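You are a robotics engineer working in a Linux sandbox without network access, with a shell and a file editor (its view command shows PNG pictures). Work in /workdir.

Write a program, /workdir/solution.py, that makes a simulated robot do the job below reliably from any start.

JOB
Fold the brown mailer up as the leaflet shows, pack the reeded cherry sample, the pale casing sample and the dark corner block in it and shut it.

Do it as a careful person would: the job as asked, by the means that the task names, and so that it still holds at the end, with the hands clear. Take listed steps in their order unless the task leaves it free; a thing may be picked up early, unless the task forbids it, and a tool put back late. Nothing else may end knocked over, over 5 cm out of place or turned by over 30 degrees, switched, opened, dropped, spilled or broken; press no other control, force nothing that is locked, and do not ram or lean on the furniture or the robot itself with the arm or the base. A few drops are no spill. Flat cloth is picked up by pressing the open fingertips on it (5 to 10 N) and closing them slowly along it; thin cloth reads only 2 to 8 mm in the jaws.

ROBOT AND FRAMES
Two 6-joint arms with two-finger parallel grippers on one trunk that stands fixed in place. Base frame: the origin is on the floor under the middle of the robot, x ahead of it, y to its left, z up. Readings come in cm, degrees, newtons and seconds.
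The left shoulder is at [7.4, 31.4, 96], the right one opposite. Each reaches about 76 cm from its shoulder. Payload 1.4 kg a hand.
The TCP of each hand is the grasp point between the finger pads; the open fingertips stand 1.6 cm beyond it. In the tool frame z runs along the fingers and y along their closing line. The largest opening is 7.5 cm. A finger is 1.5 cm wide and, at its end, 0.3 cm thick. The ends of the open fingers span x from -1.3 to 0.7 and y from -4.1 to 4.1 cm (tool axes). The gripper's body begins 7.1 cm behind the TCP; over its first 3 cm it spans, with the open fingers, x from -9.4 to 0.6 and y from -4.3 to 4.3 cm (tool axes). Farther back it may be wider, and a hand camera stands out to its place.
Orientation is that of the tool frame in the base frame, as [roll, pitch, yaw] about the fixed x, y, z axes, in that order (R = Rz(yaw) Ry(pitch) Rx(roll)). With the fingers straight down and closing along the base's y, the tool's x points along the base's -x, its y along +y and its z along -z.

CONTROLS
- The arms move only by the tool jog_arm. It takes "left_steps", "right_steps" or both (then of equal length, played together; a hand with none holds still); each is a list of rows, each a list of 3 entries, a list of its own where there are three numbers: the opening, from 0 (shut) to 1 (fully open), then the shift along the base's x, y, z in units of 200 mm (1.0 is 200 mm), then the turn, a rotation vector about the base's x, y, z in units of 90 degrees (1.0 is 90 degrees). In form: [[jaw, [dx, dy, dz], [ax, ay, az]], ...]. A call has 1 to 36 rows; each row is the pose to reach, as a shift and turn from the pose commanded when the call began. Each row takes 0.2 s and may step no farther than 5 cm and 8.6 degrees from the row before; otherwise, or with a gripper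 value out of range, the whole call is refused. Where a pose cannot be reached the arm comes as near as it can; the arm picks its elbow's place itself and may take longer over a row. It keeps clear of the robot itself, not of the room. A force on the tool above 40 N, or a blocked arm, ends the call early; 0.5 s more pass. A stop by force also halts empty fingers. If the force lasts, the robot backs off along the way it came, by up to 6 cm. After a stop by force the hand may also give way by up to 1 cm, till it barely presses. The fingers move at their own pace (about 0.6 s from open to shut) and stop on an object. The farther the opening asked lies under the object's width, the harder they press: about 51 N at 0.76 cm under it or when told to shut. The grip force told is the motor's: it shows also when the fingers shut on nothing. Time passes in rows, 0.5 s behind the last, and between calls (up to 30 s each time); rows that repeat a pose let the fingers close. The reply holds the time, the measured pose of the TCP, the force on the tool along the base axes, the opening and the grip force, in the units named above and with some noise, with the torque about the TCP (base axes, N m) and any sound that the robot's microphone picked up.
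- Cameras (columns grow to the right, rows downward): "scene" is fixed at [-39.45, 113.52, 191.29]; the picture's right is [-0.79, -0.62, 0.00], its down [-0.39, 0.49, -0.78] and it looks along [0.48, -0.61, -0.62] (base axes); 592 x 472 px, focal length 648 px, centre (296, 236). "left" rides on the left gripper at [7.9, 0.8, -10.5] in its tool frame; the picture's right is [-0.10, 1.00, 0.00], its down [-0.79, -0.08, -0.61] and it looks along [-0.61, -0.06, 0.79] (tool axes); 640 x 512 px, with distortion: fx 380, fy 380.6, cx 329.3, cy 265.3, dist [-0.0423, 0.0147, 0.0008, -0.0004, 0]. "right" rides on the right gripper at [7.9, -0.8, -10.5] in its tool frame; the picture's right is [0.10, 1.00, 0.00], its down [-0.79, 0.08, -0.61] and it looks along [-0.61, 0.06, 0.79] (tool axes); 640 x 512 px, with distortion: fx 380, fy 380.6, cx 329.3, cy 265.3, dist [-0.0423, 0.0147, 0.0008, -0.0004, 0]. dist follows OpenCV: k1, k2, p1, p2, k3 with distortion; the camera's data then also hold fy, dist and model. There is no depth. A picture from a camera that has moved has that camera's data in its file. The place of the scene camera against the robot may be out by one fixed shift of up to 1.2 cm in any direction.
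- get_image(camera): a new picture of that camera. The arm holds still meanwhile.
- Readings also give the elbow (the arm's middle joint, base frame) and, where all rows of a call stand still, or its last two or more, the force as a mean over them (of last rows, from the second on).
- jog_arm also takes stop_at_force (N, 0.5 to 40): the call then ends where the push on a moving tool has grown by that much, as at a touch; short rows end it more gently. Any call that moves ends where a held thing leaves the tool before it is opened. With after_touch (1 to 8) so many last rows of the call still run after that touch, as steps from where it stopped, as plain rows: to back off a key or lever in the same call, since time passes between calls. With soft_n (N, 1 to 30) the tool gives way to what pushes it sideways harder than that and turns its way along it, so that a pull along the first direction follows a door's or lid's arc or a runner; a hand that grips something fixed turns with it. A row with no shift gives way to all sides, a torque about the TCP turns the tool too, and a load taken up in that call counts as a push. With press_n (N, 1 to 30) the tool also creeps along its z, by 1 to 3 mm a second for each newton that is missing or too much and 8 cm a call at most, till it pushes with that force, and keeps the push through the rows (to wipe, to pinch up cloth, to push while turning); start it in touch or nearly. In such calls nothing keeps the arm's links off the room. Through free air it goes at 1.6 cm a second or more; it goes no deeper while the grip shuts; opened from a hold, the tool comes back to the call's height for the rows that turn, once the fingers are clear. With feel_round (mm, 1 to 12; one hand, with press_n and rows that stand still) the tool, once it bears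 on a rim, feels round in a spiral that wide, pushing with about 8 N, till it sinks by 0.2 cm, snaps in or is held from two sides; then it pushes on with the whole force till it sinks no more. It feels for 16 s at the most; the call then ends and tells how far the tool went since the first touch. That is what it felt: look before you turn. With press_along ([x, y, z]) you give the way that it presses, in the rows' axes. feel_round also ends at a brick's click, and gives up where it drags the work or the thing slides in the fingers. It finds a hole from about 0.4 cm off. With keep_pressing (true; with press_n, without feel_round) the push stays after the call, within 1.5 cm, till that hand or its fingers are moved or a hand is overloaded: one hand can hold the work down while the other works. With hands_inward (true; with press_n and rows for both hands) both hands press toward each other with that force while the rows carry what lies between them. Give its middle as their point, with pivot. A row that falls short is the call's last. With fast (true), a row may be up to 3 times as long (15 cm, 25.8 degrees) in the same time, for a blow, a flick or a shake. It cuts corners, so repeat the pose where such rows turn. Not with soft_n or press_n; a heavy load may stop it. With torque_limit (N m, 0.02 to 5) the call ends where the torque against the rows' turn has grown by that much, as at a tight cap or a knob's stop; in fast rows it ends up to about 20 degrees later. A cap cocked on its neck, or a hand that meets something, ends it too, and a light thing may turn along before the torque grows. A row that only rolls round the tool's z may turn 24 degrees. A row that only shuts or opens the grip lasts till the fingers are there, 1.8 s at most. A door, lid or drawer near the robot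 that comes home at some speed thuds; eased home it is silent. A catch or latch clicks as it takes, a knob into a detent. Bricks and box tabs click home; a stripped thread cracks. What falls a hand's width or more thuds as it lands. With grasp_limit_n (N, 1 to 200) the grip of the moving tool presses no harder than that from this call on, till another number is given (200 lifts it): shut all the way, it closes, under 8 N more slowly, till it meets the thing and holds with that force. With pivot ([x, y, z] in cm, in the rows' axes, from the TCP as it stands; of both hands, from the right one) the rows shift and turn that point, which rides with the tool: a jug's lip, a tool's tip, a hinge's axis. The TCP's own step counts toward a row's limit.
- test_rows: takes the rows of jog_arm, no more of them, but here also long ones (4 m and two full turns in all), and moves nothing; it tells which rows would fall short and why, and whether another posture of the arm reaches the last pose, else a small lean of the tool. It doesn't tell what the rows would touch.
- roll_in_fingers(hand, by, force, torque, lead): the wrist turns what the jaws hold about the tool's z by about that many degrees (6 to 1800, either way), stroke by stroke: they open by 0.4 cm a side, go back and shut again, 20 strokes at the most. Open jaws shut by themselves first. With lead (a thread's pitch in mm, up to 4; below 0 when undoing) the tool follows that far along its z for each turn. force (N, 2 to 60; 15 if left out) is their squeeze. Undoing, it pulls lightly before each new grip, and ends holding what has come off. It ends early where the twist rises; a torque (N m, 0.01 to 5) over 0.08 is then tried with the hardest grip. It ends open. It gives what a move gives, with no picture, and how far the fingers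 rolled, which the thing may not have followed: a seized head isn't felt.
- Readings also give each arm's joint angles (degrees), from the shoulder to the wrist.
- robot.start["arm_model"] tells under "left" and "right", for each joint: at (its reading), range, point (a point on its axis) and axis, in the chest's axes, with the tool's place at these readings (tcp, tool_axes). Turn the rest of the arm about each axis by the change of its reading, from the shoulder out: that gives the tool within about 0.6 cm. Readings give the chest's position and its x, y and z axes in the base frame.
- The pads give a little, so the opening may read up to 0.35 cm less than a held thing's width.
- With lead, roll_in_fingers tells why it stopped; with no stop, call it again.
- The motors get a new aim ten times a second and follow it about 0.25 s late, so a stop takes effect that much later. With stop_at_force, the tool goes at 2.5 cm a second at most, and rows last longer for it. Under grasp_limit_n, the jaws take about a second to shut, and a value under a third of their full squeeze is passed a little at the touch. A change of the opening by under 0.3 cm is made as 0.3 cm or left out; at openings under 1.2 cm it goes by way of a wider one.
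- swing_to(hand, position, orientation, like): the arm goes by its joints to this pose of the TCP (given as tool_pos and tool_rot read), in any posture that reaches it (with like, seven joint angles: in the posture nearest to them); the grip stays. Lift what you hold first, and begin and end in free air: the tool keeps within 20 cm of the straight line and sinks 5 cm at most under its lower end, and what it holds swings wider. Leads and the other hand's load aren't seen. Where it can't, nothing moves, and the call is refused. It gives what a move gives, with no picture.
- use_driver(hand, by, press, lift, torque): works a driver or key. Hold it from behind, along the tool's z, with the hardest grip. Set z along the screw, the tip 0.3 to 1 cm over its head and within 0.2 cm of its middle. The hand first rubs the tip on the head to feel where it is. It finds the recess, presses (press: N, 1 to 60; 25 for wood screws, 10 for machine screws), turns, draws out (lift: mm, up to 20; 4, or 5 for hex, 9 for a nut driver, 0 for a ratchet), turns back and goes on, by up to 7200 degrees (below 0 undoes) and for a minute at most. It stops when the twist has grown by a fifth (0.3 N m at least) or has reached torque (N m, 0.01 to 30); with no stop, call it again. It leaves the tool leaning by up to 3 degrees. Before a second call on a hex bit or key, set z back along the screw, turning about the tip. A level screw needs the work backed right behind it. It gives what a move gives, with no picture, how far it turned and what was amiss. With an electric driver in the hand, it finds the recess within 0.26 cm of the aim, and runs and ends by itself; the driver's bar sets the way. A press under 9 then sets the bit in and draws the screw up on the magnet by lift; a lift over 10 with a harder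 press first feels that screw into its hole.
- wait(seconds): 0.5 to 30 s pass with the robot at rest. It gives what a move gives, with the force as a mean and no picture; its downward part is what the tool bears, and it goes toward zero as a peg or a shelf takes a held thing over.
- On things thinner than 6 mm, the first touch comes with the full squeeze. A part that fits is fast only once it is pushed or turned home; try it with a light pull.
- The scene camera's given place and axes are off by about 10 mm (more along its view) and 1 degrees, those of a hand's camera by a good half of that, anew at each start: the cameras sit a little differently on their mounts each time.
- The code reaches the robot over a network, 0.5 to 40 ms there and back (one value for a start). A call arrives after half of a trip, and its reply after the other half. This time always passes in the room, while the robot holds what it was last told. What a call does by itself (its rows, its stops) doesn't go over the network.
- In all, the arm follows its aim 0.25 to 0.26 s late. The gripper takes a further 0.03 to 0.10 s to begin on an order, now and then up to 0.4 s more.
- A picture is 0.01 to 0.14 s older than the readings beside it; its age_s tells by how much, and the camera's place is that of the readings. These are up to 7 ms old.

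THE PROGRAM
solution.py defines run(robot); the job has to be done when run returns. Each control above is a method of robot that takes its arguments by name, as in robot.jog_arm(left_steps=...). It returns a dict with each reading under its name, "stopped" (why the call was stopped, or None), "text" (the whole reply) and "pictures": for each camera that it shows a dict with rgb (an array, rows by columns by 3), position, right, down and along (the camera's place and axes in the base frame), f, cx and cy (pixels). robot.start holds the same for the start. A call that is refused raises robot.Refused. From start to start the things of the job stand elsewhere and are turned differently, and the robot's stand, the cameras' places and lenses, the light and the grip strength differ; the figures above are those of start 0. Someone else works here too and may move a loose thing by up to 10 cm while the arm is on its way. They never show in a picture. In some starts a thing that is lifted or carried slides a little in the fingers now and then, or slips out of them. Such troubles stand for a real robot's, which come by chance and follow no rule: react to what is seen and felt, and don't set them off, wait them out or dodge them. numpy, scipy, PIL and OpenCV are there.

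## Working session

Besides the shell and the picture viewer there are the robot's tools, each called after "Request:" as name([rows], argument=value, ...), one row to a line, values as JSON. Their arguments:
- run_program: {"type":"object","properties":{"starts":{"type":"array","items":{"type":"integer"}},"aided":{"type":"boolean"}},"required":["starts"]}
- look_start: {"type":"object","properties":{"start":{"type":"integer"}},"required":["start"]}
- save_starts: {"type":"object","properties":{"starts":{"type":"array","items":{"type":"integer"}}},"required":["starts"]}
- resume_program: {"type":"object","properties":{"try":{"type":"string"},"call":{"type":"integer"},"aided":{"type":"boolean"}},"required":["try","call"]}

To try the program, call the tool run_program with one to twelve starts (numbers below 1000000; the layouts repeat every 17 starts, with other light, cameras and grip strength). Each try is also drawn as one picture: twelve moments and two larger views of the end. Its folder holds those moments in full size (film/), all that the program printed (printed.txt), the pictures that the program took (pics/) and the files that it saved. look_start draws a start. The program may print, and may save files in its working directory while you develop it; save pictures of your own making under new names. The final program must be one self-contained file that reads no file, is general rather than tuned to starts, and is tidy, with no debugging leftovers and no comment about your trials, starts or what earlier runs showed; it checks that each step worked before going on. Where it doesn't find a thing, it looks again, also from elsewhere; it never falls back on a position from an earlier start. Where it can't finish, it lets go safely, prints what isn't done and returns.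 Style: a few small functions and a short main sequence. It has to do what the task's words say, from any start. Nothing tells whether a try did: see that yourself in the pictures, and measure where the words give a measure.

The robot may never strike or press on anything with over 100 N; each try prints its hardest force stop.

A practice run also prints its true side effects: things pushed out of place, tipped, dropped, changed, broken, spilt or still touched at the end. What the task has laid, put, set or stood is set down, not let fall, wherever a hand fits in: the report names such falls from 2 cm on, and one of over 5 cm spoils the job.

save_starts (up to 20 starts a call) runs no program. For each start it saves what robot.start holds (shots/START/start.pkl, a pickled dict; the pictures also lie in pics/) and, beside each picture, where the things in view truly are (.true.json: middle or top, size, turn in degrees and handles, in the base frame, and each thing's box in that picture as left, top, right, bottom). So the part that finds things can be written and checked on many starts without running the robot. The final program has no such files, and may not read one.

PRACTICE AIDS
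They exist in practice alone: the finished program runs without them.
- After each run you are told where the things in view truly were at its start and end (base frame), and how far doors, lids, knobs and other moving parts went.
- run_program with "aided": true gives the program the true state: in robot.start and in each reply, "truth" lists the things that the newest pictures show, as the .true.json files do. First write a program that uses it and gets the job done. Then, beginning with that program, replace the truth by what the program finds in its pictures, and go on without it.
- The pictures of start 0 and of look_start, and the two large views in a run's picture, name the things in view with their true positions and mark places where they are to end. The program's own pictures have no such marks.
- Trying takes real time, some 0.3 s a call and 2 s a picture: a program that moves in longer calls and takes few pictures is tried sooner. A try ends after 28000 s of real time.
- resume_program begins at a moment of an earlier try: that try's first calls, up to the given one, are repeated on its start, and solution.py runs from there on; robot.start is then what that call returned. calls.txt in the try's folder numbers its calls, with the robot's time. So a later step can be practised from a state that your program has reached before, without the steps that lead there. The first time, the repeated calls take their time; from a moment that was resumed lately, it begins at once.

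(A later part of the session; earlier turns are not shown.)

```bash
cd /workdir; cat src/e_pack.py
```

```text
# ---------------------------------------------------------------- packing

def place_in_box(job, hand, name):
    """Sets the held sample down in the box and pushes it along into its slot."""
    side, slot, loose = job.side(hand), -SIGN[hand] * KINDS[name].slot, KINDS[name].width + .6
    out, swing = np.clip(slot, -3.8, 3.8), -np.sign(slot)

    def at(x, z, gap=3, tilt=0, down=0, away=0):
        return side([x, away, z], tool(tilt, PACKING_LEAN), -down * Z, gap, vec(.54, 0, 0))

    job.go(hand, at(24, 3.5, away=-2), at(19, 10, away=-2))
    if not grips(job, hand, name):
        return False
    job.go(hand, at(out, 10), at(out, 8), within=.25)
    job.go(hand, at(out, 3), step=1, within=.2)
    job.go(hand, at(out, .3, down=2), step=.5)
    held = grips(job, hand, name)
    job.go(hand, *[at(out, .8, loose)] * 3, at(slot - .3 * swing, 1.1, loose, 15 * swing), step=.5, turn=3, within=.2)
    job.go(hand, at(out, 8, loose, 10 * swing), at(out, 13, loose), at(14, 15, loose, 15, away=-4))
    return held


def lies_in_box(job, hand, name):
    job.relax(hand)
    job.go(hand, job.side(hand)([9, -4, 17], tool(20, 5)))
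    job.see(hand, 'lid')
    kind = KINDS[name]
    spots = vec(*itertools.product(kind.slot + vec(-1, 0, 1), (0, 1, 2), [1.2]))
    hue = np.median(job.picture.at(job.picture.hue, apply(job.mailer.T, spots)))
    job.go(hand, aloft(hand))
    return (hue - 1.05) * np.sign(kind.hue - 1) > .15


@retried('the {} could not be packed', 6)
def pack(job, name):
    find_sample(job, name)
    if not ready_to_pack(job, name):
        put_aside(job, name)
    if not (taken := pick_up(job, name, [PACKING_LEAN])):
        return False
    set_down = place_in_box(job, taken[0], name)
    return lies_in_box(job, taken[0], name) or set_down


def pack_samples(job):
    overlook(job, 'left', 'lid')
    for name in KINDS:
        pack(job, name)


# ---------------------------------------------------------------- the lid

SLANT_IN = tool(45, 0, -90)  # reaches in from the side, with the fingers closing across the lid


def lid_end(lid, tuck=0):
    """The frame on the tuck flap's crease, with z along the flap, at these folds."""
    return pose([0, HALF_DEPTH, 6.47], rot(X, lid)) @ pose([0, 0, 10.96], rot(X, tuck))


def on_lid(side, back=0, gap=0, down=0):
    """The fingers on both faces of the upright lid, or drawn back from there."""
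    return side(vec(3.5, HALF_DEPTH, 15.4) + back * spoke(45), SLANT_IN, -down * Z, gap)


def beside_lid(side):
    return side([20, 3, 25], tool(40, 5, -70), gap=5.2)


@retried('the lid could not be pinched')
def take_lid(job, hand):
    overlook(job, hand, 'lid')
    side = job.side(hand)
    job.go(hand, beside_lid(side), on_lid(side, 11, 5.2), within=.3)
    job.go(hand, on_lid(side, 0, 5.2), within=.2)
    job.hold(hand, *[on_lid(side, 0, gap) for gap in (3.75, 2.25, 1.1, 0, 0, 0)], on_lid(side, down=3))
    return pinches_card(job, hand) or leave_lid(job, side)


def leave_lid(job, side):
    job.holder = None
    job.go(side.hand, on_lid(side), *[on_lid(side, 0, 4.5)] * 3, on_lid(side, 11, 4.5), beside_lid(side))


@retried('the {} wing does not stay folded')
def fold_wing(job, hand):
    """A fingertip swings the lid's wing inward, far enough that it springs back to a right angle."""
    side = job.side(hand)

    def at(angle, radius=4.4, z=13, force=0):
        return side([8.7 + radius * cos(angle) + .5 * sin(angle), HALF_DEPTH - radius * sin(angle) + .6 * cos(angle), z],
                    tool(np.interp(angle, [90, 150], [50, 55]), np.interp(angle, [0, 60, 150], [5, 15, 40])),
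                    -force * vec(sin(angle), cos(angle), 0))

    job.go(hand, at(0, 14, 16), at(-15, 10), at(-25), within=.3)
    for angles in range(0, 76, 15), (90, 105, 120), (135, 146):
        job.go(hand, *[at(angle, force=angle / 60) for angle in angles], step=1, within=.3, tries=2)
    job.wait(SET_TIME)
    job.relax(hand)
    job.go(hand, at(130, force=1), at(110), at(90), at(70), at(50, 10))
    return fold_of(job, hand, f'{hand} wing', 86, 'lid') > 70


def fold_wings(job):
    for hand, holder in ('right', 'left'), ('left', 'right'):
        take_lid(job, holder)
        overlook(job, hand, 'lid')
        fold_wing(job, hand)
        job.expect({}, T=STATION)
        job.go(holder, on_lid(job.side(holder)), step=.5, within=.2)
        leave_lid(job, job.side(holder))


def behind_box(side):
    """The way of a fingertip round the box to its back wall."""
    return [side([20, 8, 14], tool(45, 8)), side([13, 8.2, 8], tool(50, 4)),
            *[side([7, y, 5], tool(50, -3)) for y in (7.85, 6.45)]]


def back_up_box(job):
    """Sets a left fingertip behind the back wall, so that the box neither slides nor tips."""
    overlook(job, 'left', 'lid')
    *approach, touch = behind_box(job.side('left'))
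    job.go('left', *approach, within=.3)
    job.hold('left', touch, step=.5, within=.15)
    return approach


@retried('the tuck flap does not stay folded')
def crease_tuck(job):
    """The right hand pinches the tuck flap and pre-folds it."""
    def at(angle, back=0, gap=0, down=0):
        T = lid_end(np.interp(angle, [60, 107], [-1, -18]), angle)
        return side(apply(T, vec(3.5, 0, 3) + back * spoke(45)), T[:3, :3] @ SLANT_IN, -down * Z, gap)

    _, start = overlook(job, 'right', 'lid', 'tuck')
    side = job.side('right')
    job.go('right', beside_lid(side), at(start, 7, 5.2), within=.3)
    job.go('right', at(start, 0, 5.2), within=.2)
    job.go('right', *[at(start, 0, gap) for gap in (3.75, 2.25, 1.1, 0, 0, 0)])
    for angles in np.linspace(start, 60, 5)[1:], (75, 90), (100, 107):
        job.go('right', *[at(angle, down=2) for angle in angles], step=1, turn=5, within=.3, tries=2)
    job.wait(SET_TIME)
    job.relax('right')
    job.go('right', at(100), at(85), at(70), *[at(65, 0, 3)] * 3, at(65, 7, 3), step=1.5, turn=5)
    job.go('right', before_lid(side))
    return overlook(job, 'right', 'lid', 'tuck', guesses=[{'tuck': angle} for angle in (57, 30, 0)])[1] > 40


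def before_lid(side):
    return side([19, -2, 25], tool(35, 15, -50), gap=6)


def turned(lean):
    return rot(X, lean) @ tool(42, 0, -90)


def steer_tuck(job, start):
    """The open fingers hold the tuck flap folded against the lid and swing it in behind the front wall."""
    side = job.side('right')

    def at(lid, tuck, gap=None, off=.2, force=0):
        place = apply(lid_end(lid, tuck), [2, off, 3.6])
        lean = min(np.interp(lid, [0, 68], [-6, 44]) + (110 - tuck) / 3, 44)
        gap = gap or (.2 - apply(inv(lid_end(lid)), place)[1]) / cos(lid - lean)
        return side(place, turned(lean), lid_end(lid)[:3, :3] @ [0, -force, (57 - tuck) / 20], gap, -pad(gap, -.5))

    job.go('right', before_lid(side), side([11, 1, 24], tool(35, 10, -90), gap=6))
    job.go('right', at(start, 57, 6, 3), at(start, 57, 6, 1.2), within=.3)
    job.go('right', *[at(start + tuck / 20 - 3, tuck, 6) for tuck in (60, 75, 90, 102, 108)], step=.6, within=.25)
    job.go('right', *[at(start + 3, 108)] * 3)
    for lids in (10, 20), (30, 40), (52,), (60,), (68,):
        if lids[0] > start:
            job.go('right', *[at(lid, 110, force=1 + lid / 40) for lid in lids], step=.5, turn=3, within=.2)


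@retried('the lid does not stay shut')
def shut_lid(job):
    """Brings the tuck flap in and presses the lid down; with its flaps inside it stays there."""
    side, start = job.side('right'), max(job.mailer.folds['lid'], 0)

    def on_top(lid, gap=6, down=0, off=.2):
        return side(apply(lid_end(lid), [2, off, -2.46]), turned(15), -down * Z, gap, pad(gap, .5))

    if start < 66:
        steer_tuck(job, start)
    else:
        job.go('right', before_lid(side), on_top(70, 4.5, off=5))
    job.go('right', on_top(70, 4.5, 3), on_top(72, down=3), step=.4, turn=3, within=.3)
    job.go('right', on_top(80, down=6), on_top(90, down=10), step=.4, within=.2, tries=2)
    job.wait(8)
    job.relax('right')
    job.go('right', on_top(88, down=3), on_top(80), on_top(80, off=6))
    guesses = [{'lid': lid, 'tuck': 90 if lid > 66 else 60} for lid in (90, 78, 55, 35, 10)]
    return overlook(job, 'right', 'lid', guesses=guesses)[0] > 84


def close_box(job):
    approach = back_up_box(job)
    crease_tuck(job)
    shut_lid(job)
    job.go('left', *approach[::-1])
    job.move({hand: [aloft(hand)] for hand in HANDS})


# ---------------------------------------------------------------- the job

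STEPS = {
    'find the things': survey,
    'make room for folding': make_room,
    'fold the back wall': fold_back_wall,
    'fold the front wall': fold_front_wall,
    'fold and lock the right wall': fold_right_side,
    'fold and lock the left wall': fold_left_side,
    'pack the samples': pack_samples,
    "fold the lid's wings": fold_wings,
    'shut the lid': close_box,
}


def run(robot):
    job = Job(robot)
    for number, step in enumerate(STEPS.values()):
        try:
            step(job)
        except Exception as trouble:
            for hand in HANDS:
                with contextlib.suppress(Trouble):
                    let_go(job, hand)
            return print(f'Gave up: {trouble}. Not done: {", ".join(list(STEPS)[number:])}.')
    print('The mailer is folded, packed and shut.')
```

```bash
cd /workdir; cat src/c_setup.py
```

```text
# ---------------------------------------------------------------- looking

FLAT_PLACE = flat_pose(40, -10)  # where the back wall is folded
STATION = flat_pose(43, 0, -90)  # where the box is finished
BLANK_MIDDLE = vec(0, 3, 0)
SEEN = .35  # the share of the silhouette that has to fit


def aloft(hand, out=38, away=28, lean=0):
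    return Side(hand, flat_pose(0, 0, -90))([out, away, 23], tool(0, lean))


def pointing(hand, target, distance, tilt, lean, spin=0, gap=0):
    R = tool(tilt, lean, spin)
    return Side(hand, flat_pose(*target[:2], -90))(-distance * R[:, 2], R, gap=gap)


def outlooks(hand):
    """Poses from which a hand's camera covers its half of the table."""
    return [aloft(hand, 14, 27), aloft(hand, 28, 46, 8), aloft(hand, 46, 27)]


class Job(Rig):
    """The robot with what it knows of the things on the table."""

    def __init__(self, robot):
        super().__init__(robot)
        self.mailer, self.samples = Mailer(flat_pose(44, -8)), {}
        self.bare = None  # the free parts of the table
        self.picture = None  # the last one that showed the mailer
        self.holder, self.grip = None, None  # the hand that holds the mailer in place, and its waypoint

    def side(self, hand):
        return Side(hand, self.mailer.T)

    def expect(self, folds, **changes):
        self.mailer = self.mailer.folded(folds, **changes)

    def hold(self, hand, *ways, **options):
        self.go(hand, *ways, **options)
        self.holder, self.grip = hand, ways[-1]

    def see(self, hand, *creases, guesses=({},)):
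        """Measures the mailer's pose and the given creases, beginning from each of the guessed folds;
        looks again from elsewhere if need be."""
        arm = self.arms[hand]
        here = Way(arm.tip(arm.goal), ORIGIN, ORIGIN, arm.gap)
        for step in (None, [-2, 3 * SIGN[hand], 4], [0, 8 * SIGN[hand], 2]):
            if step:
                self.go(hand, here._replace(T=pose(step) @ here.T))
            picture = self.look(hand)
            mailer, share = max((picture.fit(self.mailer.folded(folds), creases) for folds in guesses),
                                key=lambda fit: fit[1])
            if share < .65:
                moved = picture.fit(picture.search(mailer._replace(T=self.mailer.T), 12, 36, 1.5), creases)
                mailer, share = moved if moved[1] > share + .05 else (mailer, share)
            if share > SEEN:
                self.mailer, self.picture = mailer, picture
                return [mailer.folds[name] for name in creases]
        raise Trouble('the mailer is not to be seen where it should be')

    def note_samples(self, pictures):
        sightings = sorted((entry for picture in pictures for entry in picture.samples()),
                           key=lambda entry: -entry[0])
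        found = {name: sample for _, name, sample in sightings}
        self.samples.update(found)
        return found


def let_go(job, hand):
    """Sets down the sample that a hand may hold, opens the hand and draws it back."""
    arm = job.arms[hand]
    T = arm.tip(arm.q)
    job.relax(hand)
    if arm.gap < 3.5 < arm.opening:
        T = pose(-T[2, 3] * Z) @ T
        job.go(hand, Way(T, ORIGIN, ORIGIN, arm.gap), step=.6)
    opened = Way(T, ORIGIN, ORIGIN, min(arm.opening + 2, FULL_GAP))
    job.go(hand, *[opened] * 3, opened._replace(T=T @ pose(-np.clip(20 - T[2, 3], 0, 10) * Z)), aloft(hand))


def retried(failure, tries=3):
    """Repeats a step till it tells that it has worked. After a hitch the working hands draw back first."""
    def decorate(step):
        def repeated(job, *arguments):
            for _ in range(tries):
                try:
                    if result := step(job, *arguments):
                        return result
                except Hitch:
                    for hand in HANDS:
                        job.go(hand, job.grip) if hand == job.holder else let_go(job, hand)
            raise Trouble(failure.format(*arguments))
        return repeated
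    return decorate


# The doubt in an arm's joint zeros, its camera's place and turn on the hand, and its shoulder's place.
ERROR_SPREAD = vec(.7, .7, .7, 4, 1.5, 2, .4, .4, .6, .6, .6, .6, 1.5, .5, .5)
Shot = namedtuple('Shot', 'arm q picture edges')


def fingertips_in(picture, arm):
    """Pairs of a fingertip's place on the hand and its pixel."""
    tips = [vec(.54, y, -.08) for y in ([0] if arm.opening < .1 else vec(-1, 1) * (arm.opening / 2 + .2))]
    pixels = [picture.fingertip(picture.pixels(tip, arm.mount @ twist(arm.errors[6:12]))) for tip in tips]
    return [(tip, pixel) for tip, pixel in zip(tips, pixels) if pixel is not None]


def fit_errors(job, shots, tips):
    """Fits both arms' errors and the blank's pose to the shots; tells whether they all agree."""
    def misses(v):
        errors, blank = dict(zip(HANDS, v[3:].reshape(2, -1))), flat_pose(*v[:3])
        edges = [((apply(picture.T @ inv(arm.camera(q, errors[arm.hand])) @ blank, RIM_PLACE[numbers]) - seen)
                  * outward).sum(1) for arm, q, picture, (numbers, seen, outward, _) in shots]
        pixels = [picture.pixels(tip, arm.mount @ twist(errors[arm.hand][6:12])) - pixel
                  for arm, picture, (tip, pixel) in tips]
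        return edges, np.r_[np.ravel(pixels) / 3, v[3:] / np.tile(ERROR_SPREAD, 2) / 2]

    def weighted(v):
        edges, others = misses(v)
        return np.r_[np.concatenate(edges), others]

    T = job.mailer.T
    v = least_squares(weighted, np.r_[T[:2, 3], bearing(T[:, 0]), np.zeros(30)], ftol=1e-4).x
    if max(np.median(abs(edges)) for edges in misses(v)[0]) > .4:
        return False
    job.mailer = Mailer(flat_pose(*v[:3]))
    for hand, errors in zip(HANDS, v[3:].reshape(2, -1)):
        job.arms[hand].errors = errors
    return True


@retried('the pictures of the blank do not agree')
def calibrate(job, views):
    """Learns the errors of arms and cameras from pictures of the flat blank, and gives these."""
    shots, tips, taken = [], [], []
    for hand, arm in job.arms.items():
        for way in filter(arm.reaches, views(hand, apply(job.mailer.T, BLANK_MIDDLE))):
            job.go(hand, way, way, step=4)
            picture = job.look(hand)
            taken.append((arm, arm.q, picture))
            tips += [(arm, picture, tip) for tip in fingertips_in(picture, arm)]
            mailer, share = picture.fit(picture.search(job.mailer, 12, 18, 2), (), range(6), (3, 2, 1, .5, .3))
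            edges = picture.edges(mailer, .3)
            if share > SEEN and len(edges[0]) > 50:
                shots.append(Shot(arm, arm.q, picture, edges))
        job.go(hand, aloft(hand), step=4)
    enough = all(sum(shot.arm is arm for shot in shots) > 1 for arm in job.arms.values())
    if not (enough and fit_errors(job, shots, tips)):
        return find_blank(job)
    for arm, q, picture in taken:
        picture.T = arm.camera(q)
    return [picture for _, _, picture in taken]


def wide_views(hand, middle):
    target = np.clip(middle[0], 36, 48), SIGN[hand] * np.clip(SIGN[hand] * middle[1], -12, 20)
    return [pointing(hand, target, 20, 20, 5, gap=FULL_GAP), pointing(hand, target, 17, 40, 12),
            pointing(hand, target, 19, 25, 0, -45), *outlooks(hand)]


def close_views(hand, middle):
    target = middle + [4, 6 * SIGN[hand], 0]
    return [pointing(hand, target, *view) for view in (
        (16, 5, 5, 45, FULL_GAP), (15, 5, 32, 0, FULL_GAP), (13, 45, 30), (15, 50, 5), (17, 20, 5, -50),
        (16, 45, 0, -85))]


def find_blank(job):
    for out, away in (14, 30), (26, 40):
        job.move({hand: [aloft(hand, out, away)] for hand in HANDS}, step=4)
        fits = [picture.fit(picture.search(Mailer(flat_pose(44, -8)), 28, 180, 2), (), range(6), (3, 2, 1, .5))
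                for picture in map(job.look, HANDS)]
        mailer, share = max(fits, key=lambda fit: fit[1])
        if share > SEEN:
            job.mailer = Mailer(flat_pose(*mailer.T[:2, 3], bearing(mailer.T[:, 0])))
            return job.move({hand: [aloft(hand)] for hand in HANDS}, step=4)
    raise Trouble('the flat mailer was not found')


def survey(job):
    """Finds the blank, the samples and the free parts of the table."""
    find_blank(job)
    pictures = calibrate(job, wide_views)
    job.bare = sum(picture.bare(grid(1, 0)) for picture in pictures) > sum(
        picture.at(picture.light, grid(1, 0)) > .4 for picture in pictures) / 2
    job.note_samples(pictures)
    for name in KINDS:
        if name not in job.samples:
            find_sample(job, name)


# ---------------------------------------------------------------- handling the samples

PACKING_LEAN = 25  # clears both the upright lid and the front wall


def nearer_hand(place):
    return 'left' if place[1] > 0 else 'right'


def poke(hand, place, z, push=ORIGIN, gap=0):
    """The fingertips at a place, the hand leaning back as far as the reach demands."""
    reach = place[:2] - shoulder(hand)
    lean = np.clip((norm(reach) - 42) * 2, 0, 40)
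    return Way(pose([*place[:2], z], rot(Z, bearing(reach) - 90) @ tool(0, lean)), ORIGIN, push, gap)


def find_sample(job, name):
    """Looks for a sample where it was last seen, then all over the table."""
    def view_of(place):
        hand = nearer_hand(place)
        return hand, poke(hand, place - unit(place - shoulder(hand)) * 4, 14, gap=FULL_GAP)

    hands = HANDS[::SIGN[nearer_hand(job.samples[name].place)]] if name in job.samples else HANDS
    views = [(hand, way._replace(gap=gap)) for gap in (0, FULL_GAP) for hand in hands for way in outlooks(hand)]
    views[:0] = [view_of(job.samples[name].place)] if name in job.samples else []
    for hand, way in views:
        job.move({hand: [way], OTHER[hand]: [aloft(OTHER[hand])]}, step=4)
        if name in job.note_samples([job.look(hand)]):
            return
    raise Trouble(f'the {name} was not found')


def around(sample, lean):
    """Makes waypoints for the fingers on the two long sides of a sample."""
    R = rot(Z, sample.heading - 90)
    return lambda z, gap, down=0: Way(pose([*sample.place - .35 * R[:2, 1], z], R @ tool(0, lean)),
                                      vec(.54, 0, 0), -down * Z, gap)


def ways_to_hold(job, name, sample, leans):
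    """Those of the leans at which a hand can hold the sample, each with the hand's heading."""
    hand, kind = nearer_hand(sample.place), KINDS[name]
    radial = bearing(sample.place - shoulder(hand))
    offsets = wrap(sample.heading - radial + np.arange(0, 360, 90 if kind.length == kind.width else 180))
    for lean in leans:
        for offset in sorted(offsets[abs(offsets) < 105], key=abs):
            held = Sample(sample.place, radial + offset)
            at = around(held, lean)
            camera_clear = lean == 0 or apply(at(0, 0).T, [9.5, 0, -12])[0] > 20.5
            if camera_clear and all(job.arms[hand].reaches(at(z, 0)) for z in (0, 8)):
                yield held, lean


def pull_closer(job, hand, place):
    """Hooks two fingertips behind a sample that lies too far off, and draws it in."""
    def at(distance, z, down=0):
        return poke(hand, shoulder(hand) + distance * unit(reach), z, -down * Z, 3)

    reach = place - shoulder(hand)
    behind, nearer = min(norm(reach) + 7, 65), max(norm(reach) - 10, 46)
    job.go(hand, at(behind, 6), at(behind, 3), within=.3)
    job.go(hand, at(behind, 0, 1), at(behind, 0, 1), at(nearer, 0, 1), step=.8)
    job.go(hand, at(nearer + 1.5, 1), at(nearer + 1.5, 10))


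def grips(job, hand, name):
    return abs(job.arms[hand].opening - KINDS[name].width) < .6


def pick_up(job, name, leans):
    """Takes a sample and lifts it a little; gives the hand and its lean, or None after a miss."""
    hand = nearer_hand(job.samples[name].place)
    held, lean = next(ways_to_hold(job, name, job.samples[name], leans), (None, None))
    if not held:
        return pull_closer(job, hand, job.samples[name].place)
    above = around(held, lean)(0, FULL_GAP)
    job.relax()
    job.go(hand, above._replace(T=above.T @ pose(-10 * Z)), within=.3)
    job.note_samples([job.look(hand)])
    sample = job.samples[name]
    if norm(sample.place - held.place) > 2.5:
        return None
    at = around(Sample(sample.place, held.heading + np.clip(wrap(sample.heading - held.heading, 90), -8, 8)), lean)
    job.go(hand, at(3.5, FULL_GAP), within=.25)
    job.go(hand, at(.4, FULL_GAP), step=1, within=.25)
    job.go(hand, at(0, FULL_GAP, 1), *[at(-.1, gap, 2) for gap in (7, 6, 5, 4, 3, 3, 3)])
    if not grips(job, hand, name):
        return job.go(hand, *[at(.5, FULL_GAP)] * 3, at(10, FULL_GAP))
    job.go(hand, at(3.5, 3))
    return hand, lean


def footprint(name, sample, margin=0):
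    half = vec(KINDS[name].length, KINDS[name].width) / 2 + margin
    return sample.place + vec(*itertools.product((-1, 0, 1), repeat=2)) * half @ rot(Z, -sample.heading)[:2, :2]


def in_the_way(job, points):
    """Whether the blank or the hands will sweep over one of these points."""
    path = np.linspace(apply(job.mailer.T, BLANK_MIDDLE), apply(FLAT_PLACE, BLANK_MIDDLE), 6)[:, :2]
    x, y = points.T
    return bool((norm(points[:, None] - path, axis=2) < 27).any()
                or ((x < 55.5) & (-42 < y) & (y < 26) | (x < 52) & (abs(y) < 42)).any())


def parking_place(job, name, hand, lean):
    """A free place on the table, out of the way if possible, from which the sample can be packed."""
    cells = grid(1, 0)[..., :2]
    others = [sample.place for other, sample in job.samples.items() if other != name]
    own = norm(cells - job.samples[name].place, axis=2) < 5
    free = cv2.morphologyEx((job.bare | own).astype(np.uint8), cv2.MORPH_CLOSE, np.ones((5, 5)))
    spots = [Sample(place, np.clip(bearing(place - shoulder(hand)), -10, 10)) for place in cells[free > 0]
             if nearer_hand(place) == hand and norm(place - shoulder(hand)) < (47 + lean / 2)
             and all(norm((place - other) / [10, 8]) > 1 for other in others)]
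    for spot in sorted(spots, key=lambda spot: (in_the_way(job, footprint(name, spot, .8)),
                                                norm(spot.place - vec(46, 46 * SIGN[hand])))):
        if (map_coordinates(free, (footprint(name, spot, 1.2) - cells[0, 0]).T[::-1], order=0).all()
                and all(any(ways_to_hold(job, name, spot, [each])) for each in (lean, PACKING_LEAN))):
            return spot
    raise Trouble(f'there is no room to put the {name} aside')


def ready_to_pack(job, name):
    return any(ways_to_hold(job, name, job.samples[name], [PACKING_LEAN]))


@retried('the {} could not be put aside', 10)
def put_aside(job, name):
    """Moves a sample to where it is out of the way and easy to take."""
    find_sample(job, name)
    if ready_to_pack(job, name) and not in_the_way(job, footprint(name, job.samples[name])):
        return True
    if taken := pick_up(job, name, (PACKING_LEAN, 12, 36, 0)):
        hand, lean = taken
        job.samples[name] = parking_place(job, name, hand, lean)
        at = around(job.samples[name], lean)
        job.go(hand, at(3.5, 3), within=.3)
        job.go(hand, at(0, 3, 2), step=.6)
        job.go(hand, *[at(.3, 6.5)] * 3, at(8, 6.5))
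    return False


# ---------------------------------------------------------------- sliding the blank

DRAG_SPOTS = vec([18, 0, 0], [-18, 0, 0], [0, -9, 0], [0, 25, 0], [12, -8.8, 0], [-12, -8.8, 0],
                 [11, 18.5, 0], [-11, 18.5, 0], [12, 8.8, 0], [-12, 8.8, 0])
DRAG_FORCE = 5
DRAG_YIELD = .75  # the share of the fingertips' way that the blank follows


def drag_tracks(job, shift, turn):
    """Two fingertips' tracks, as far apart as can be, for this move of the blank."""
    T = job.mailer.T
    middle = apply(T, BLANK_MIDDLE)
    table_edge = np.percentile(grid(1, 0)[0, job.bare[job.bare.any(1)].argmax(1), 0], 10)
    for part in 1, .6, .3:
        tracks = np.stack([apply(pose(shift * t) @ hinged(middle, Z, turn * t) @ T, DRAG_SPOTS)
                           for t in np.linspace(0, part, 14)], 1)
        usable = [[track for track in tracks if track[:, 0].min() > max(table_edge + 2, 25)
                   and norm(track[:, :2] - shoulder(hand), axis=1).max() < 58] for hand in HANDS]
        spread, pair = max((((a - b)[:, 1].min(), (a, b)) for a, b in itertools.product(*usable)),
                           key=lambda entry: entry[0], default=(0, None))
        if spread > 19:
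            return dict(zip(HANDS, pair))
    raise Trouble('the hands do not reach the blank')


@retried('the blank could not be slid into place', 22)
def slide_blank(job):
    """Slides the flat blank under two fingertips toward where the folding begins."""
    middle, press = apply(job.mailer.T, BLANK_MIDDLE), -DRAG_FORCE * Z
    job.move({hand: [pointing(hand, [42, np.clip(middle[1], -12, 4) + 8 * SIGN[hand]], 18, 22, 8)]
              for hand in HANDS}, step=4)
    job.see(nearer_hand(middle))
    shift = apply(FLAT_PLACE, BLANK_MIDDLE) - apply(job.mailer.T, BLANK_MIDDLE)
    turn = -bearing(job.mailer.T[:, 0])
    if abs(turn) < 4 and norm(shift) < 1.5:
        job.move({hand: [aloft(hand)] for hand in HANDS}, step=4)
        return True
    tracks = drag_tracks(job, shift / DRAG_YIELD, np.clip(turn / DRAG_YIELD, -45, 45)).items()
    job.move({hand: [poke(hand, track[0], 6), poke(hand, track[0], 1.5)] for hand, track in tracks}, step=3)
    job.move({hand: [poke(hand, track[0], 0, press)] for hand, track in tracks}, step=.5)
    job.move({hand: [poke(hand, b, 0, press + DRAG_FORCE / 2 * unit(b - a)) for a, b in zip(track, track[1:])]
              for hand, track in tracks}, step=4)
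    job.move({hand: [poke(hand, track[-1], 0, press), poke(hand, track[-1], 1.2), poke(hand, track[-1], 6)]
              for hand, track in tracks})
    (a, b), (c, d) = (track[[0, -1]] for _, track in tracks)
    moved = pose((b + d - a - c) / 2) @ hinged((a + c) / 2, Z, wrap(bearing(b - d) - bearing(a - c)))
    job.expect({}, T=blend(job.mailer.T, moved @ job.mailer.T, DRAG_YIELD))
    return False


def make_room(job):
    for name in sorted(KINDS, key=lambda name: job.samples[name].place[0]):
        put_aside(job, name)
    slide_blank(job)
    calibrate(job, close_views)
```

```bash
cd /workdir; cat src/d_fold.py
```

```text
# ---------------------------------------------------------------- the back and front walls

HALF_DEPTH = 5.65  # from the base's middle to the creases of these walls
SET_TIME = 9  # how long a crease is held so that it keeps its fold


def across(angle):
    """The way a panel's edge moves while it is raised through this angle."""
    return spoke(angle + 90)


def pinches_card(job, hand):
    return .1 < job.arms[hand].opening < .5


def lift_edge(job):
    """Raises the front wall's edge by friction with one finger and slips the other finger under it."""
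    side, arm, gap, half = job.side('right'), job.arms['right'], 6.75, 3.5

    def at(out, z, tilt=0, lean=-5, yaw=7, inward=0, down=0):
        return side([11.95 + out, half - 2, z], tool(tilt, lean, 90, yaw), vec(-inward, 0, -down), gap,
                    vec(.54, half, 0))

    def arc(z, *slant, inward=7):
        return at(np.sqrt(17.6 ** 2 - z * z) - 17.6, z, *slant, inward=inward)

    job.relax('right')
    job.go('right', at(4, 10), at(2.5, 5), at(1, 1))
    job.go('right', at(1, -.4, down=.5), step=.3)
    floor = side.local(arm.place())[2] - .25
    job.go('right', *[at(0, floor, inward=force, down=.5) for force in (4, 8, 8)], step=.2)
    job.go('right', at(0, floor, inward=7, down=.5), at(0, .7, inward=7), step=.15)
    job.go('right', arc(1.5), arc(2.24, 12, 12), arc(3.2, 29, 21, 5), arc(3.2, 29, 21, -8, inward=2.8), step=.3, turn=4)
    picture = job.look('right')
    flat, raised = (picture.fit(job.mailer.folded({'back': angle}, root='back'), ('back', 'front'), (), (.7, .4))[1]
                    for angle in (0, 10))
    if flat > raised:
        job.go('right', at(1, 6, 10, 10))
        return False
    point = vec(.54, -half, -2.2)
    place = side.local(apply(arm.tip(arm.goal), point))
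    job.go('right', side(place + .5 * Z, tool(29, 21, 90, -13), gap=gap, point=point),
           side(place + Z, tool(22, 33, 90, -10), gap=gap, point=point), turn=5)
    job.go('right', side([9.45, -2, 2.6], tool(55), gap=5.25, point=pad(5.25)), step=.5, turn=5)
    return True


def pinch_base(job):
    """With a finger under the front wall, reaches in over it and pinches the base."""
    side, crease = job.side('right'), vec(-HALF_DEPTH, -4, .15)
    job.go('right', *[side(crease + 17.6 * spoke(angle) + (4 - angle / 6) * Y, tool(54, angle - 10), gap=5.25,
                           point=pad(5.25) - 2.4 * Z) for angle in (18, 26, 34)])
    job.go('right', *[side(crease + 10.3 * spoke(33), tool(56, 24), gap=gap, point=pad(gap))
                      for gap in (5.25, 3.75, 3, 2.25, 1.5, .75, .3, 0, 0, 0)], step=1)
    return pinches_card(job, 'right')


@retried('the blank could not be lifted', 6)
def get_under_blank(job):
    job.go('right', pointing('right', job.mailer.T[:3, 3] - 9 * Y, 18, 15, 5, gap=FULL_GAP))
    job.see('right')
    return any(lift_edge(job) for _ in range(2)) and pinch_base(job)


def take_base(job):
    """The left hand holds the blank down till the right one has its base between the fingers."""
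    def holding(out, z, down=0, tilt=55):
        return job.side('left')([out, 0, z], tool(tilt), -down * Z)

    job.relax()
    job.go('left', holding(12, 8), holding(8.5, 1.2))
    job.hold('left', holding(8.5, .1, 2), holding(8.5, .1, 14), step=.4)
    get_under_blank(job)
    job.go('left', holding(8.5, .3), holding(12, 3.5), holding(32, 10, tilt=30), aloft('left'))
    job.holder = None


def at_crease(hand, y):
    """A hand's side of the back crease, once the blank has been slid to bring that to y."""
    return Side(hand, flat_pose(FLAT_PLACE[0, 3], y))


def on_base(y, angle, push=ORIGIN, gap=0, radius=10.3):
    return at_crease('right', y)(vec(0, -4, .15) + radius * spoke(angle), tool(90 - angle, 24), push, gap)


def flip_base(job, y):
    """Turns the base over against the table, which folds the back crease as far as the ears allow."""
    def at(crease, angle, down=0):
        way = on_base(crease, angle, -down * Z)
        return way._replace(T=way.T @ pose(4.93 * Z), point=4.93 * Z)

    job.go('right', at(-24, 33), *[at(-24, angle, 3) for angle in range(40, 131, 5)], at(-24, 135, 5))
    job.wait(6)
    job.go('right', *[at(-24, angle, 2) for angle in range(130, 69, -10)], at(-20, 70), at(y, 70),
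           *[at(y, angle, 1) for angle in (60, 45, 35, 25)], within=.2)


def overfold_back(job, y):
    """A left fingertip folds the back wall far enough that it will stand upright."""
    side, crease, base = at_crease('left', y), vec(0, -3.5, .15), 25

    def at(wall, force=0):
        return side(crease + 5.2 * spoke(wall - base) - .2 * across(wall - base),
                    tool(np.interp(wall, [80, 150], [60, 45]), 20), force * across(wall - base))

    def beside(out, z, tilt):
        return side(crease + [out, 0, z], tool(tilt, 20))

    job.relax('left')
    job.go('left', beside(24, 8, 50), beside(12, 3.5, 60), at(70), within=.3)
    for walls in (80, 90, 100), (110, 120, 130), (138, 145), (151, 156), (160,):
        stages = [(wall, np.interp(wall, [70, 130, 158], [0, 10, 16])) for wall in walls]
        job.move({'left': [at(*stage) for stage in stages],
                  'right': [on_base(y, base, .3 * force * across(base) - [.7 * force * sin(wall - base), 0, 2])
                            for wall, force in stages]}, step=.5, within=.3, tries=2)
    job.wait(12)
    job.relax()
    job.move({'left': [at(140, 7), at(120, 4), at(100), at(80), beside(14, 4, 60), beside(28, 9, 40), aloft('left')],
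              'right': [on_base(y, base, vec(-inward, 0, -1)) for inward in (5, 3, 0)]})


def fold_back_wall(job):
    y = 2
    take_base(job)
    flip_base(job, y)
    overfold_back(job, y)
    if not pinches_card(job, 'right'):
        raise Trouble('the blank slipped out of the fingers')
    job.go('right', *[on_base(y, angle, -Z) for angle in (40, 55, 70, 86)], within=.2)
    job.relax()
    job.go('right', *[on_base(y, 86, gap=gap) for gap in (2.2, 5.2, 5.2)], on_base(y, 86, gap=5.2, radius=22),
           aloft('right'))
    job.mailer = Mailer(flat_pose(FLAT_PLACE[0, 3], y - HALF_DEPTH), {'back': 78}, 'back')


def on_front_wall(job, back, front=0, radius=3.2, gap=0, down=0):
    """The left fingers on both faces of the front wall, while the back wall lies on the table."""
    place = vec(HALF_DEPTH, -5, .15) + 11.3 * spoke(180 - back) + radius * spoke(180 - back - front)
    return job.side('left')(place, tool(back + front - 90, 24), -down * Z, gap)


@retried('the front wall could not be pinched')
def take_front_wall(job):
    job.relax()
    job.go('left', pointing('left', apply(job.mailer.T, [2, 9, 0]), 26, 30, 12))
    back, _ = job.see('left', 'back', 'front')
    job.go('left', on_front_wall(job, back, 0, 13, 6), on_front_wall(job, back, gap=6), within=.2)
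    job.go('left', *[on_front_wall(job, back, gap=gap) for gap in (4.5, 3, 1.5, .75, 0, 0, 0)])
    return pinches_card(job, 'left') or let_go(job, 'left')


def fold_front_wall(job):
    """The left hand pinches the front wall, lays the base down and turns the box to face the robot."""
    take_front_wall(job)
    job.go('left', on_front_wall(job, min(job.mailer.folds['back'], 70)),
           *[on_front_wall(job, 60 * (1 - t), 90 * t) for t in np.linspace(0, 1, 6)],
           on_front_wall(job, 0, 90, down=2), step=1.5, turn=4)
    way, T = on_front_wall(job, 0, 90, down=1), job.mailer.T
    job.go('left', *[way._replace(T=blend(T, STATION, t) @ inv(T) @ way.T) for t in np.linspace(.1, 1, 10)], turn=5)
    job.mailer = Mailer(STATION, {'back': 82, 'front': 90})
    job.hold('left', job.side('left')([5, -HALF_DEPTH, 3.35], tool(24, 0, -90), -4 * Z))
    if not pinches_card(job, 'left'):
        raise Trouble('the front wall slipped out of the fingers')


# ---------------------------------------------------------------- the side walls

def overlook(job, hand, *creases, **options):
    """Looks at the box from the hand's side and measures it."""
    job.relax(hand)
    job.go(hand, job.side(hand)([22.5, -7, 18], tool(35, 11)), step=3)
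    return job.see(hand, *creases, **options)


def fold_of(job, hand, flap, expected, wall='back'):
    """Looks at the box and gives the fold of a flap."""
    job.expect({flap: expected})
    overlook(job, hand, wall)
    job.expect({flap: job.picture.scan(job.mailer, flap)})
    return job.mailer.folds[flap]


def rocked(job, hand, angle):
    """The holding hand's waypoint that lifts the working hand's end of the box off the table."""
    edge = job.side(OTHER[hand]).frame @ pose(9.8 * X)
    return job.grip._replace(T=edge @ pose(R=rot(Y, angle)) @ inv(edge) @ job.grip.T, push=ORIGIN)


@retried('the {} {} ear does not stay folded')
def fold_ear(job, hand, wall):
    """A fingertip swings the ear of the 'back' or 'front' wall inward, far enough that it stays."""
    side, end = job.side(hand), 1 if wall == 'back' else -1

    def at(angle, radius=4, z=None, force=0):
        if wall == 'back':  # the hand leans late, or it would bear on the ear's top edge
            slope, z = 89, z or 1.8
            slant = np.interp(angle, [75, 105], [50, 45]), np.interp(angle, [-25, 0, 30, 60, 90, 105], [9, 0, 0, 12, 35, 45])
        else:
            slope, z = 90, z or 3
            slant = np.interp(angle, [45, 110], [15, 40]), 25 - max(0, angle) / 14.5
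        inside = radius * sin(angle) - .6 * cos(angle)
        return side([9.5 + radius * cos(angle) + .5 * sin(angle),
                     end * (HALF_DEPTH + z * cos(slope) - inside * sin(slope)), z * sin(slope) + inside * cos(slope)],
                    tool(*slant), -force * vec(sin(angle), end * cos(angle), 0))

    if wall == 'back':  # this ear may have been bent far outward on the table
        approach, last = [at(0, 14, 12), at(-25, 8, 4), at(-56, 6.3), at(-56), at(-40), at(-25)], 141
    else:
        approach, last = [at(-30, 5, 11), at(-32)], 136
    job.go(hand, *approach, step=2, within=.3)
    for angles in (0, 15, 30), (45, 60), (75, 90), (105, 120), (last,):
        job.go(hand, *[at(angle, force=min(2, 1 + angle / 45)) for angle in angles], step=1, within=.3, tries=3)
    job.wait(SET_TIME)
    job.relax(hand)
    job.go(hand, at(110), at(90), at(70), at(60, 5, 10))
    return fold_of(job, hand, f'{hand} {wall} ear', 82) > 74


def swing_up(job, hand, start, arc):
    """Rocks the box, slips a fingertip under its side flap and takes that up along the arc."""
    side = job.side(hand)
    job.move({OTHER[hand]: [rocked(job, hand, 8)],
              hand: [side([start[0], 0, 10], tool(45, 25)), side([start[0], 0, start[2]], tool(56, 25))]}, within=.3)
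    job.go(hand, side([start[1], 0, start[2]], tool(56, 25)), step=1)
    job.move({OTHER[hand]: [rocked(job, hand, 8), rocked(job, hand, 4), job.grip], hand: arc}, step=1)


@retried('the top of the {} wall does not stay folded')
def crease_top(job, hand):
    """Pre-folds the narrow top of the side wall while the front ear still holds the outer wall down."""
    side = job.side(hand)

    def arc(angle, force=0):
        return side(vec(16.12, 0, .15) + 4.5 * spoke(angle) - .35 * across(angle),
                    tool(55 - max(0, angle - 110) * .4, 25), force * across(angle))

    swing_up(job, hand, (27, 20.5, 1.2), [arc(angle) for angle in (20, 35, 50)])
    for angles in (70, 90, 110), (125, 140, 152):
        job.go(hand, *[arc(angle, 3) for angle in angles], step=1, within=.3)
    job.wait(SET_TIME)
    job.relax(hand)
    job.go(hand, arc(130), arc(100), arc(80), side([22, 0, 10], tool(35, 25)))
    return fold_of(job, hand, f'{hand} top', 85) > 58


def straighten_back(job, hand):
    """Nudges the back wall from behind, by its wing, till it is nearly upright; any farther, and the
    wing would be in the side wall's way."""
    side, R = job.side(hand), tool(55, 8)
    for depth in 6.4, 5.9, 5.4, 4.9:
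        if job.mailer.folds['back'] >= 84.5:
            return
        job.go(hand, side([19, 6, 14], R), side([17, 10.5, 13.5], R), side([10.5, 10, 12.5], R), side([10.5, 8, 12.5], R))
        job.go(hand, side([10.5, depth, 12.5], R, -1.5 * Y), step=.6, within=.2)
        job.relax(hand)
        job.go(hand, side([10.5, 7.5, 12.5], R), step=.4)
        job.go(hand, side([10.5, 9.5, 12.5], R), side([19, 9.5, 14], R))
        overlook(job, hand, 'back')
        side = job.side(hand)
    if job.mailer.folds['back'] < 81:
        raise Trouble('the back wall does not stay upright')


@retried('the {} outer wall does not stay up')
def raise_outer_wall(job, hand):
    side = job.side(hand)

    def arc(angle, force=0):
        return side(vec(9.83, 0, .15) + 4.6 * spoke(angle) - .35 * across(angle), tool(58, 25), force * across(angle))

    swing_up(job, hand, (21.5, 14.8, 1), [arc(angle) for angle in (20, 32, 45)])
    job.go(hand, *[arc(angle, angle / 15) for angle in (55, 65, 75, 83, 90)], step=.5, within=.3)
    job.wait(7)
    job.relax(hand)
    job.go(hand, arc(70), arc(45), side([17, 0, 4], tool(58, 25)), side([21, 0, 9], tool(50, 25)))
    return fold_of(job, hand, f'{hand} outer', 48) > 30


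@retried('the {} inner wall does not lock', 2)
def lock_inner_wall(job, hand):
    """One finger backs the outer wall while the other folds the inner wall down till its tabs click home."""
    straighten_back(job, hand)
    side = job.side(hand)

    def at(place, tilt, gap, push=ORIGIN):
        return side(place + .3 * Y, tool(tilt, 28), push, gap, pad(gap))

    def outer(angle, radius, tilt, force=0):
        return at(vec(9.83, 0, .15) + radius * spoke(angle) - .15 * across(angle), tilt,
                  (6.4 - radius) / sin(tilt + angle - 90), force * (across(angle) - spoke(angle)))

    def inner(angle, radius, tilt):
        x, _, z = vec(9.13, 0, 6.44) - radius * spoke(angle) + .15 * across(angle)
        gap = (10 - x) / cos(tilt)
        return at(vec(10, 0, z - gap * sin(tilt)), tilt, gap, -2 * cos(angle) * Z)

    clicks = job.clicks
    job.go(hand, at(vec(21, 0, 8), 58, 6), at(vec(19, 0, 6), 58, 6), at(vec(16, 0, 4.4), 58, 6), within=.3)
    job.go(hand, outer(50, 4.5, 58), step=.5)
    job.go(hand, outer(60, 4.4, 50, 1), outer(70, 4.3, 42, 2), outer(80, 4.1, 33, 2), outer(90, 3.95, 24, 3),
           step=.4, turn=4, within=.3, tries=2)
    job.go(hand, inner(15, 4.7, 12), inner(30, 4.9, 4), inner(45, 5, 0), inner(60, 5.3, 0),
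           step=.4, turn=4, within=.3, tries=2)
    job.go(hand, *[at(vec(10, 0, 1.6), 0, gap) for gap in (3.2, 2.8, 2.4, 2, 1.6, 1.2, .7, 0, 0, 0)], step=.4, turn=4)
    for forces in (3,), (3,), (200, 3), (3,):  # the tabs sink into their slots only under a light grip
        for force in forces:
            job.jaws(hand, 0, force)
        job.wait(SET_TIME)
        job.jaws(hand, 2)
        if job.clicks >= clicks + 2:
            job.expect({f'{hand} {name}': 90 for name in ('outer', 'top', 'inner', 'back ear', 'front ear')})
            return True
    let_go(job, hand)
    overlook(job, hand, 'back')
    return False


def fold_side(job, hand):
    overlook(job, hand, 'back')
    fold_ear(job, hand, 'back')
    crease_top(job, hand)
    fold_ear(job, hand, 'front')
    straighten_back(job, hand)
    raise_outer_wall(job, hand)
    lock_inner_wall(job, hand)


def astride(side, gap=0, z=2.8, down=0):
    """The fingers on both faces of a finished side wall."""
    return side([9.5, .3, z], tool(0, 28), -down * Z, gap)


def fold_right_side(job):
    fold_side(job, 'right')
    side, held = job.side('right'), job.grip._replace(push=ORIGIN, gap=3.75)
    job.relax()
    job.hold('right', *[astride(side, gap) for gap in (2.2, .8, 0, 0)], astride(side, down=4))
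    job.go('left', held, held, held, held._replace(T=pose([0, 5, 10]) @ held.T))


def fold_left_side(job):
    fold_side(job, 'left')
    job.relax()
    job.move({side.hand: [*[astride(side, 2.6)] * 3, astride(side, 2.6, 12), side([24, -6, 22], tool(10, 10))]
              for side in map(job.side, HANDS)})
    job.holder = None
    job.expect({'back': 90, 'front': 90})
```

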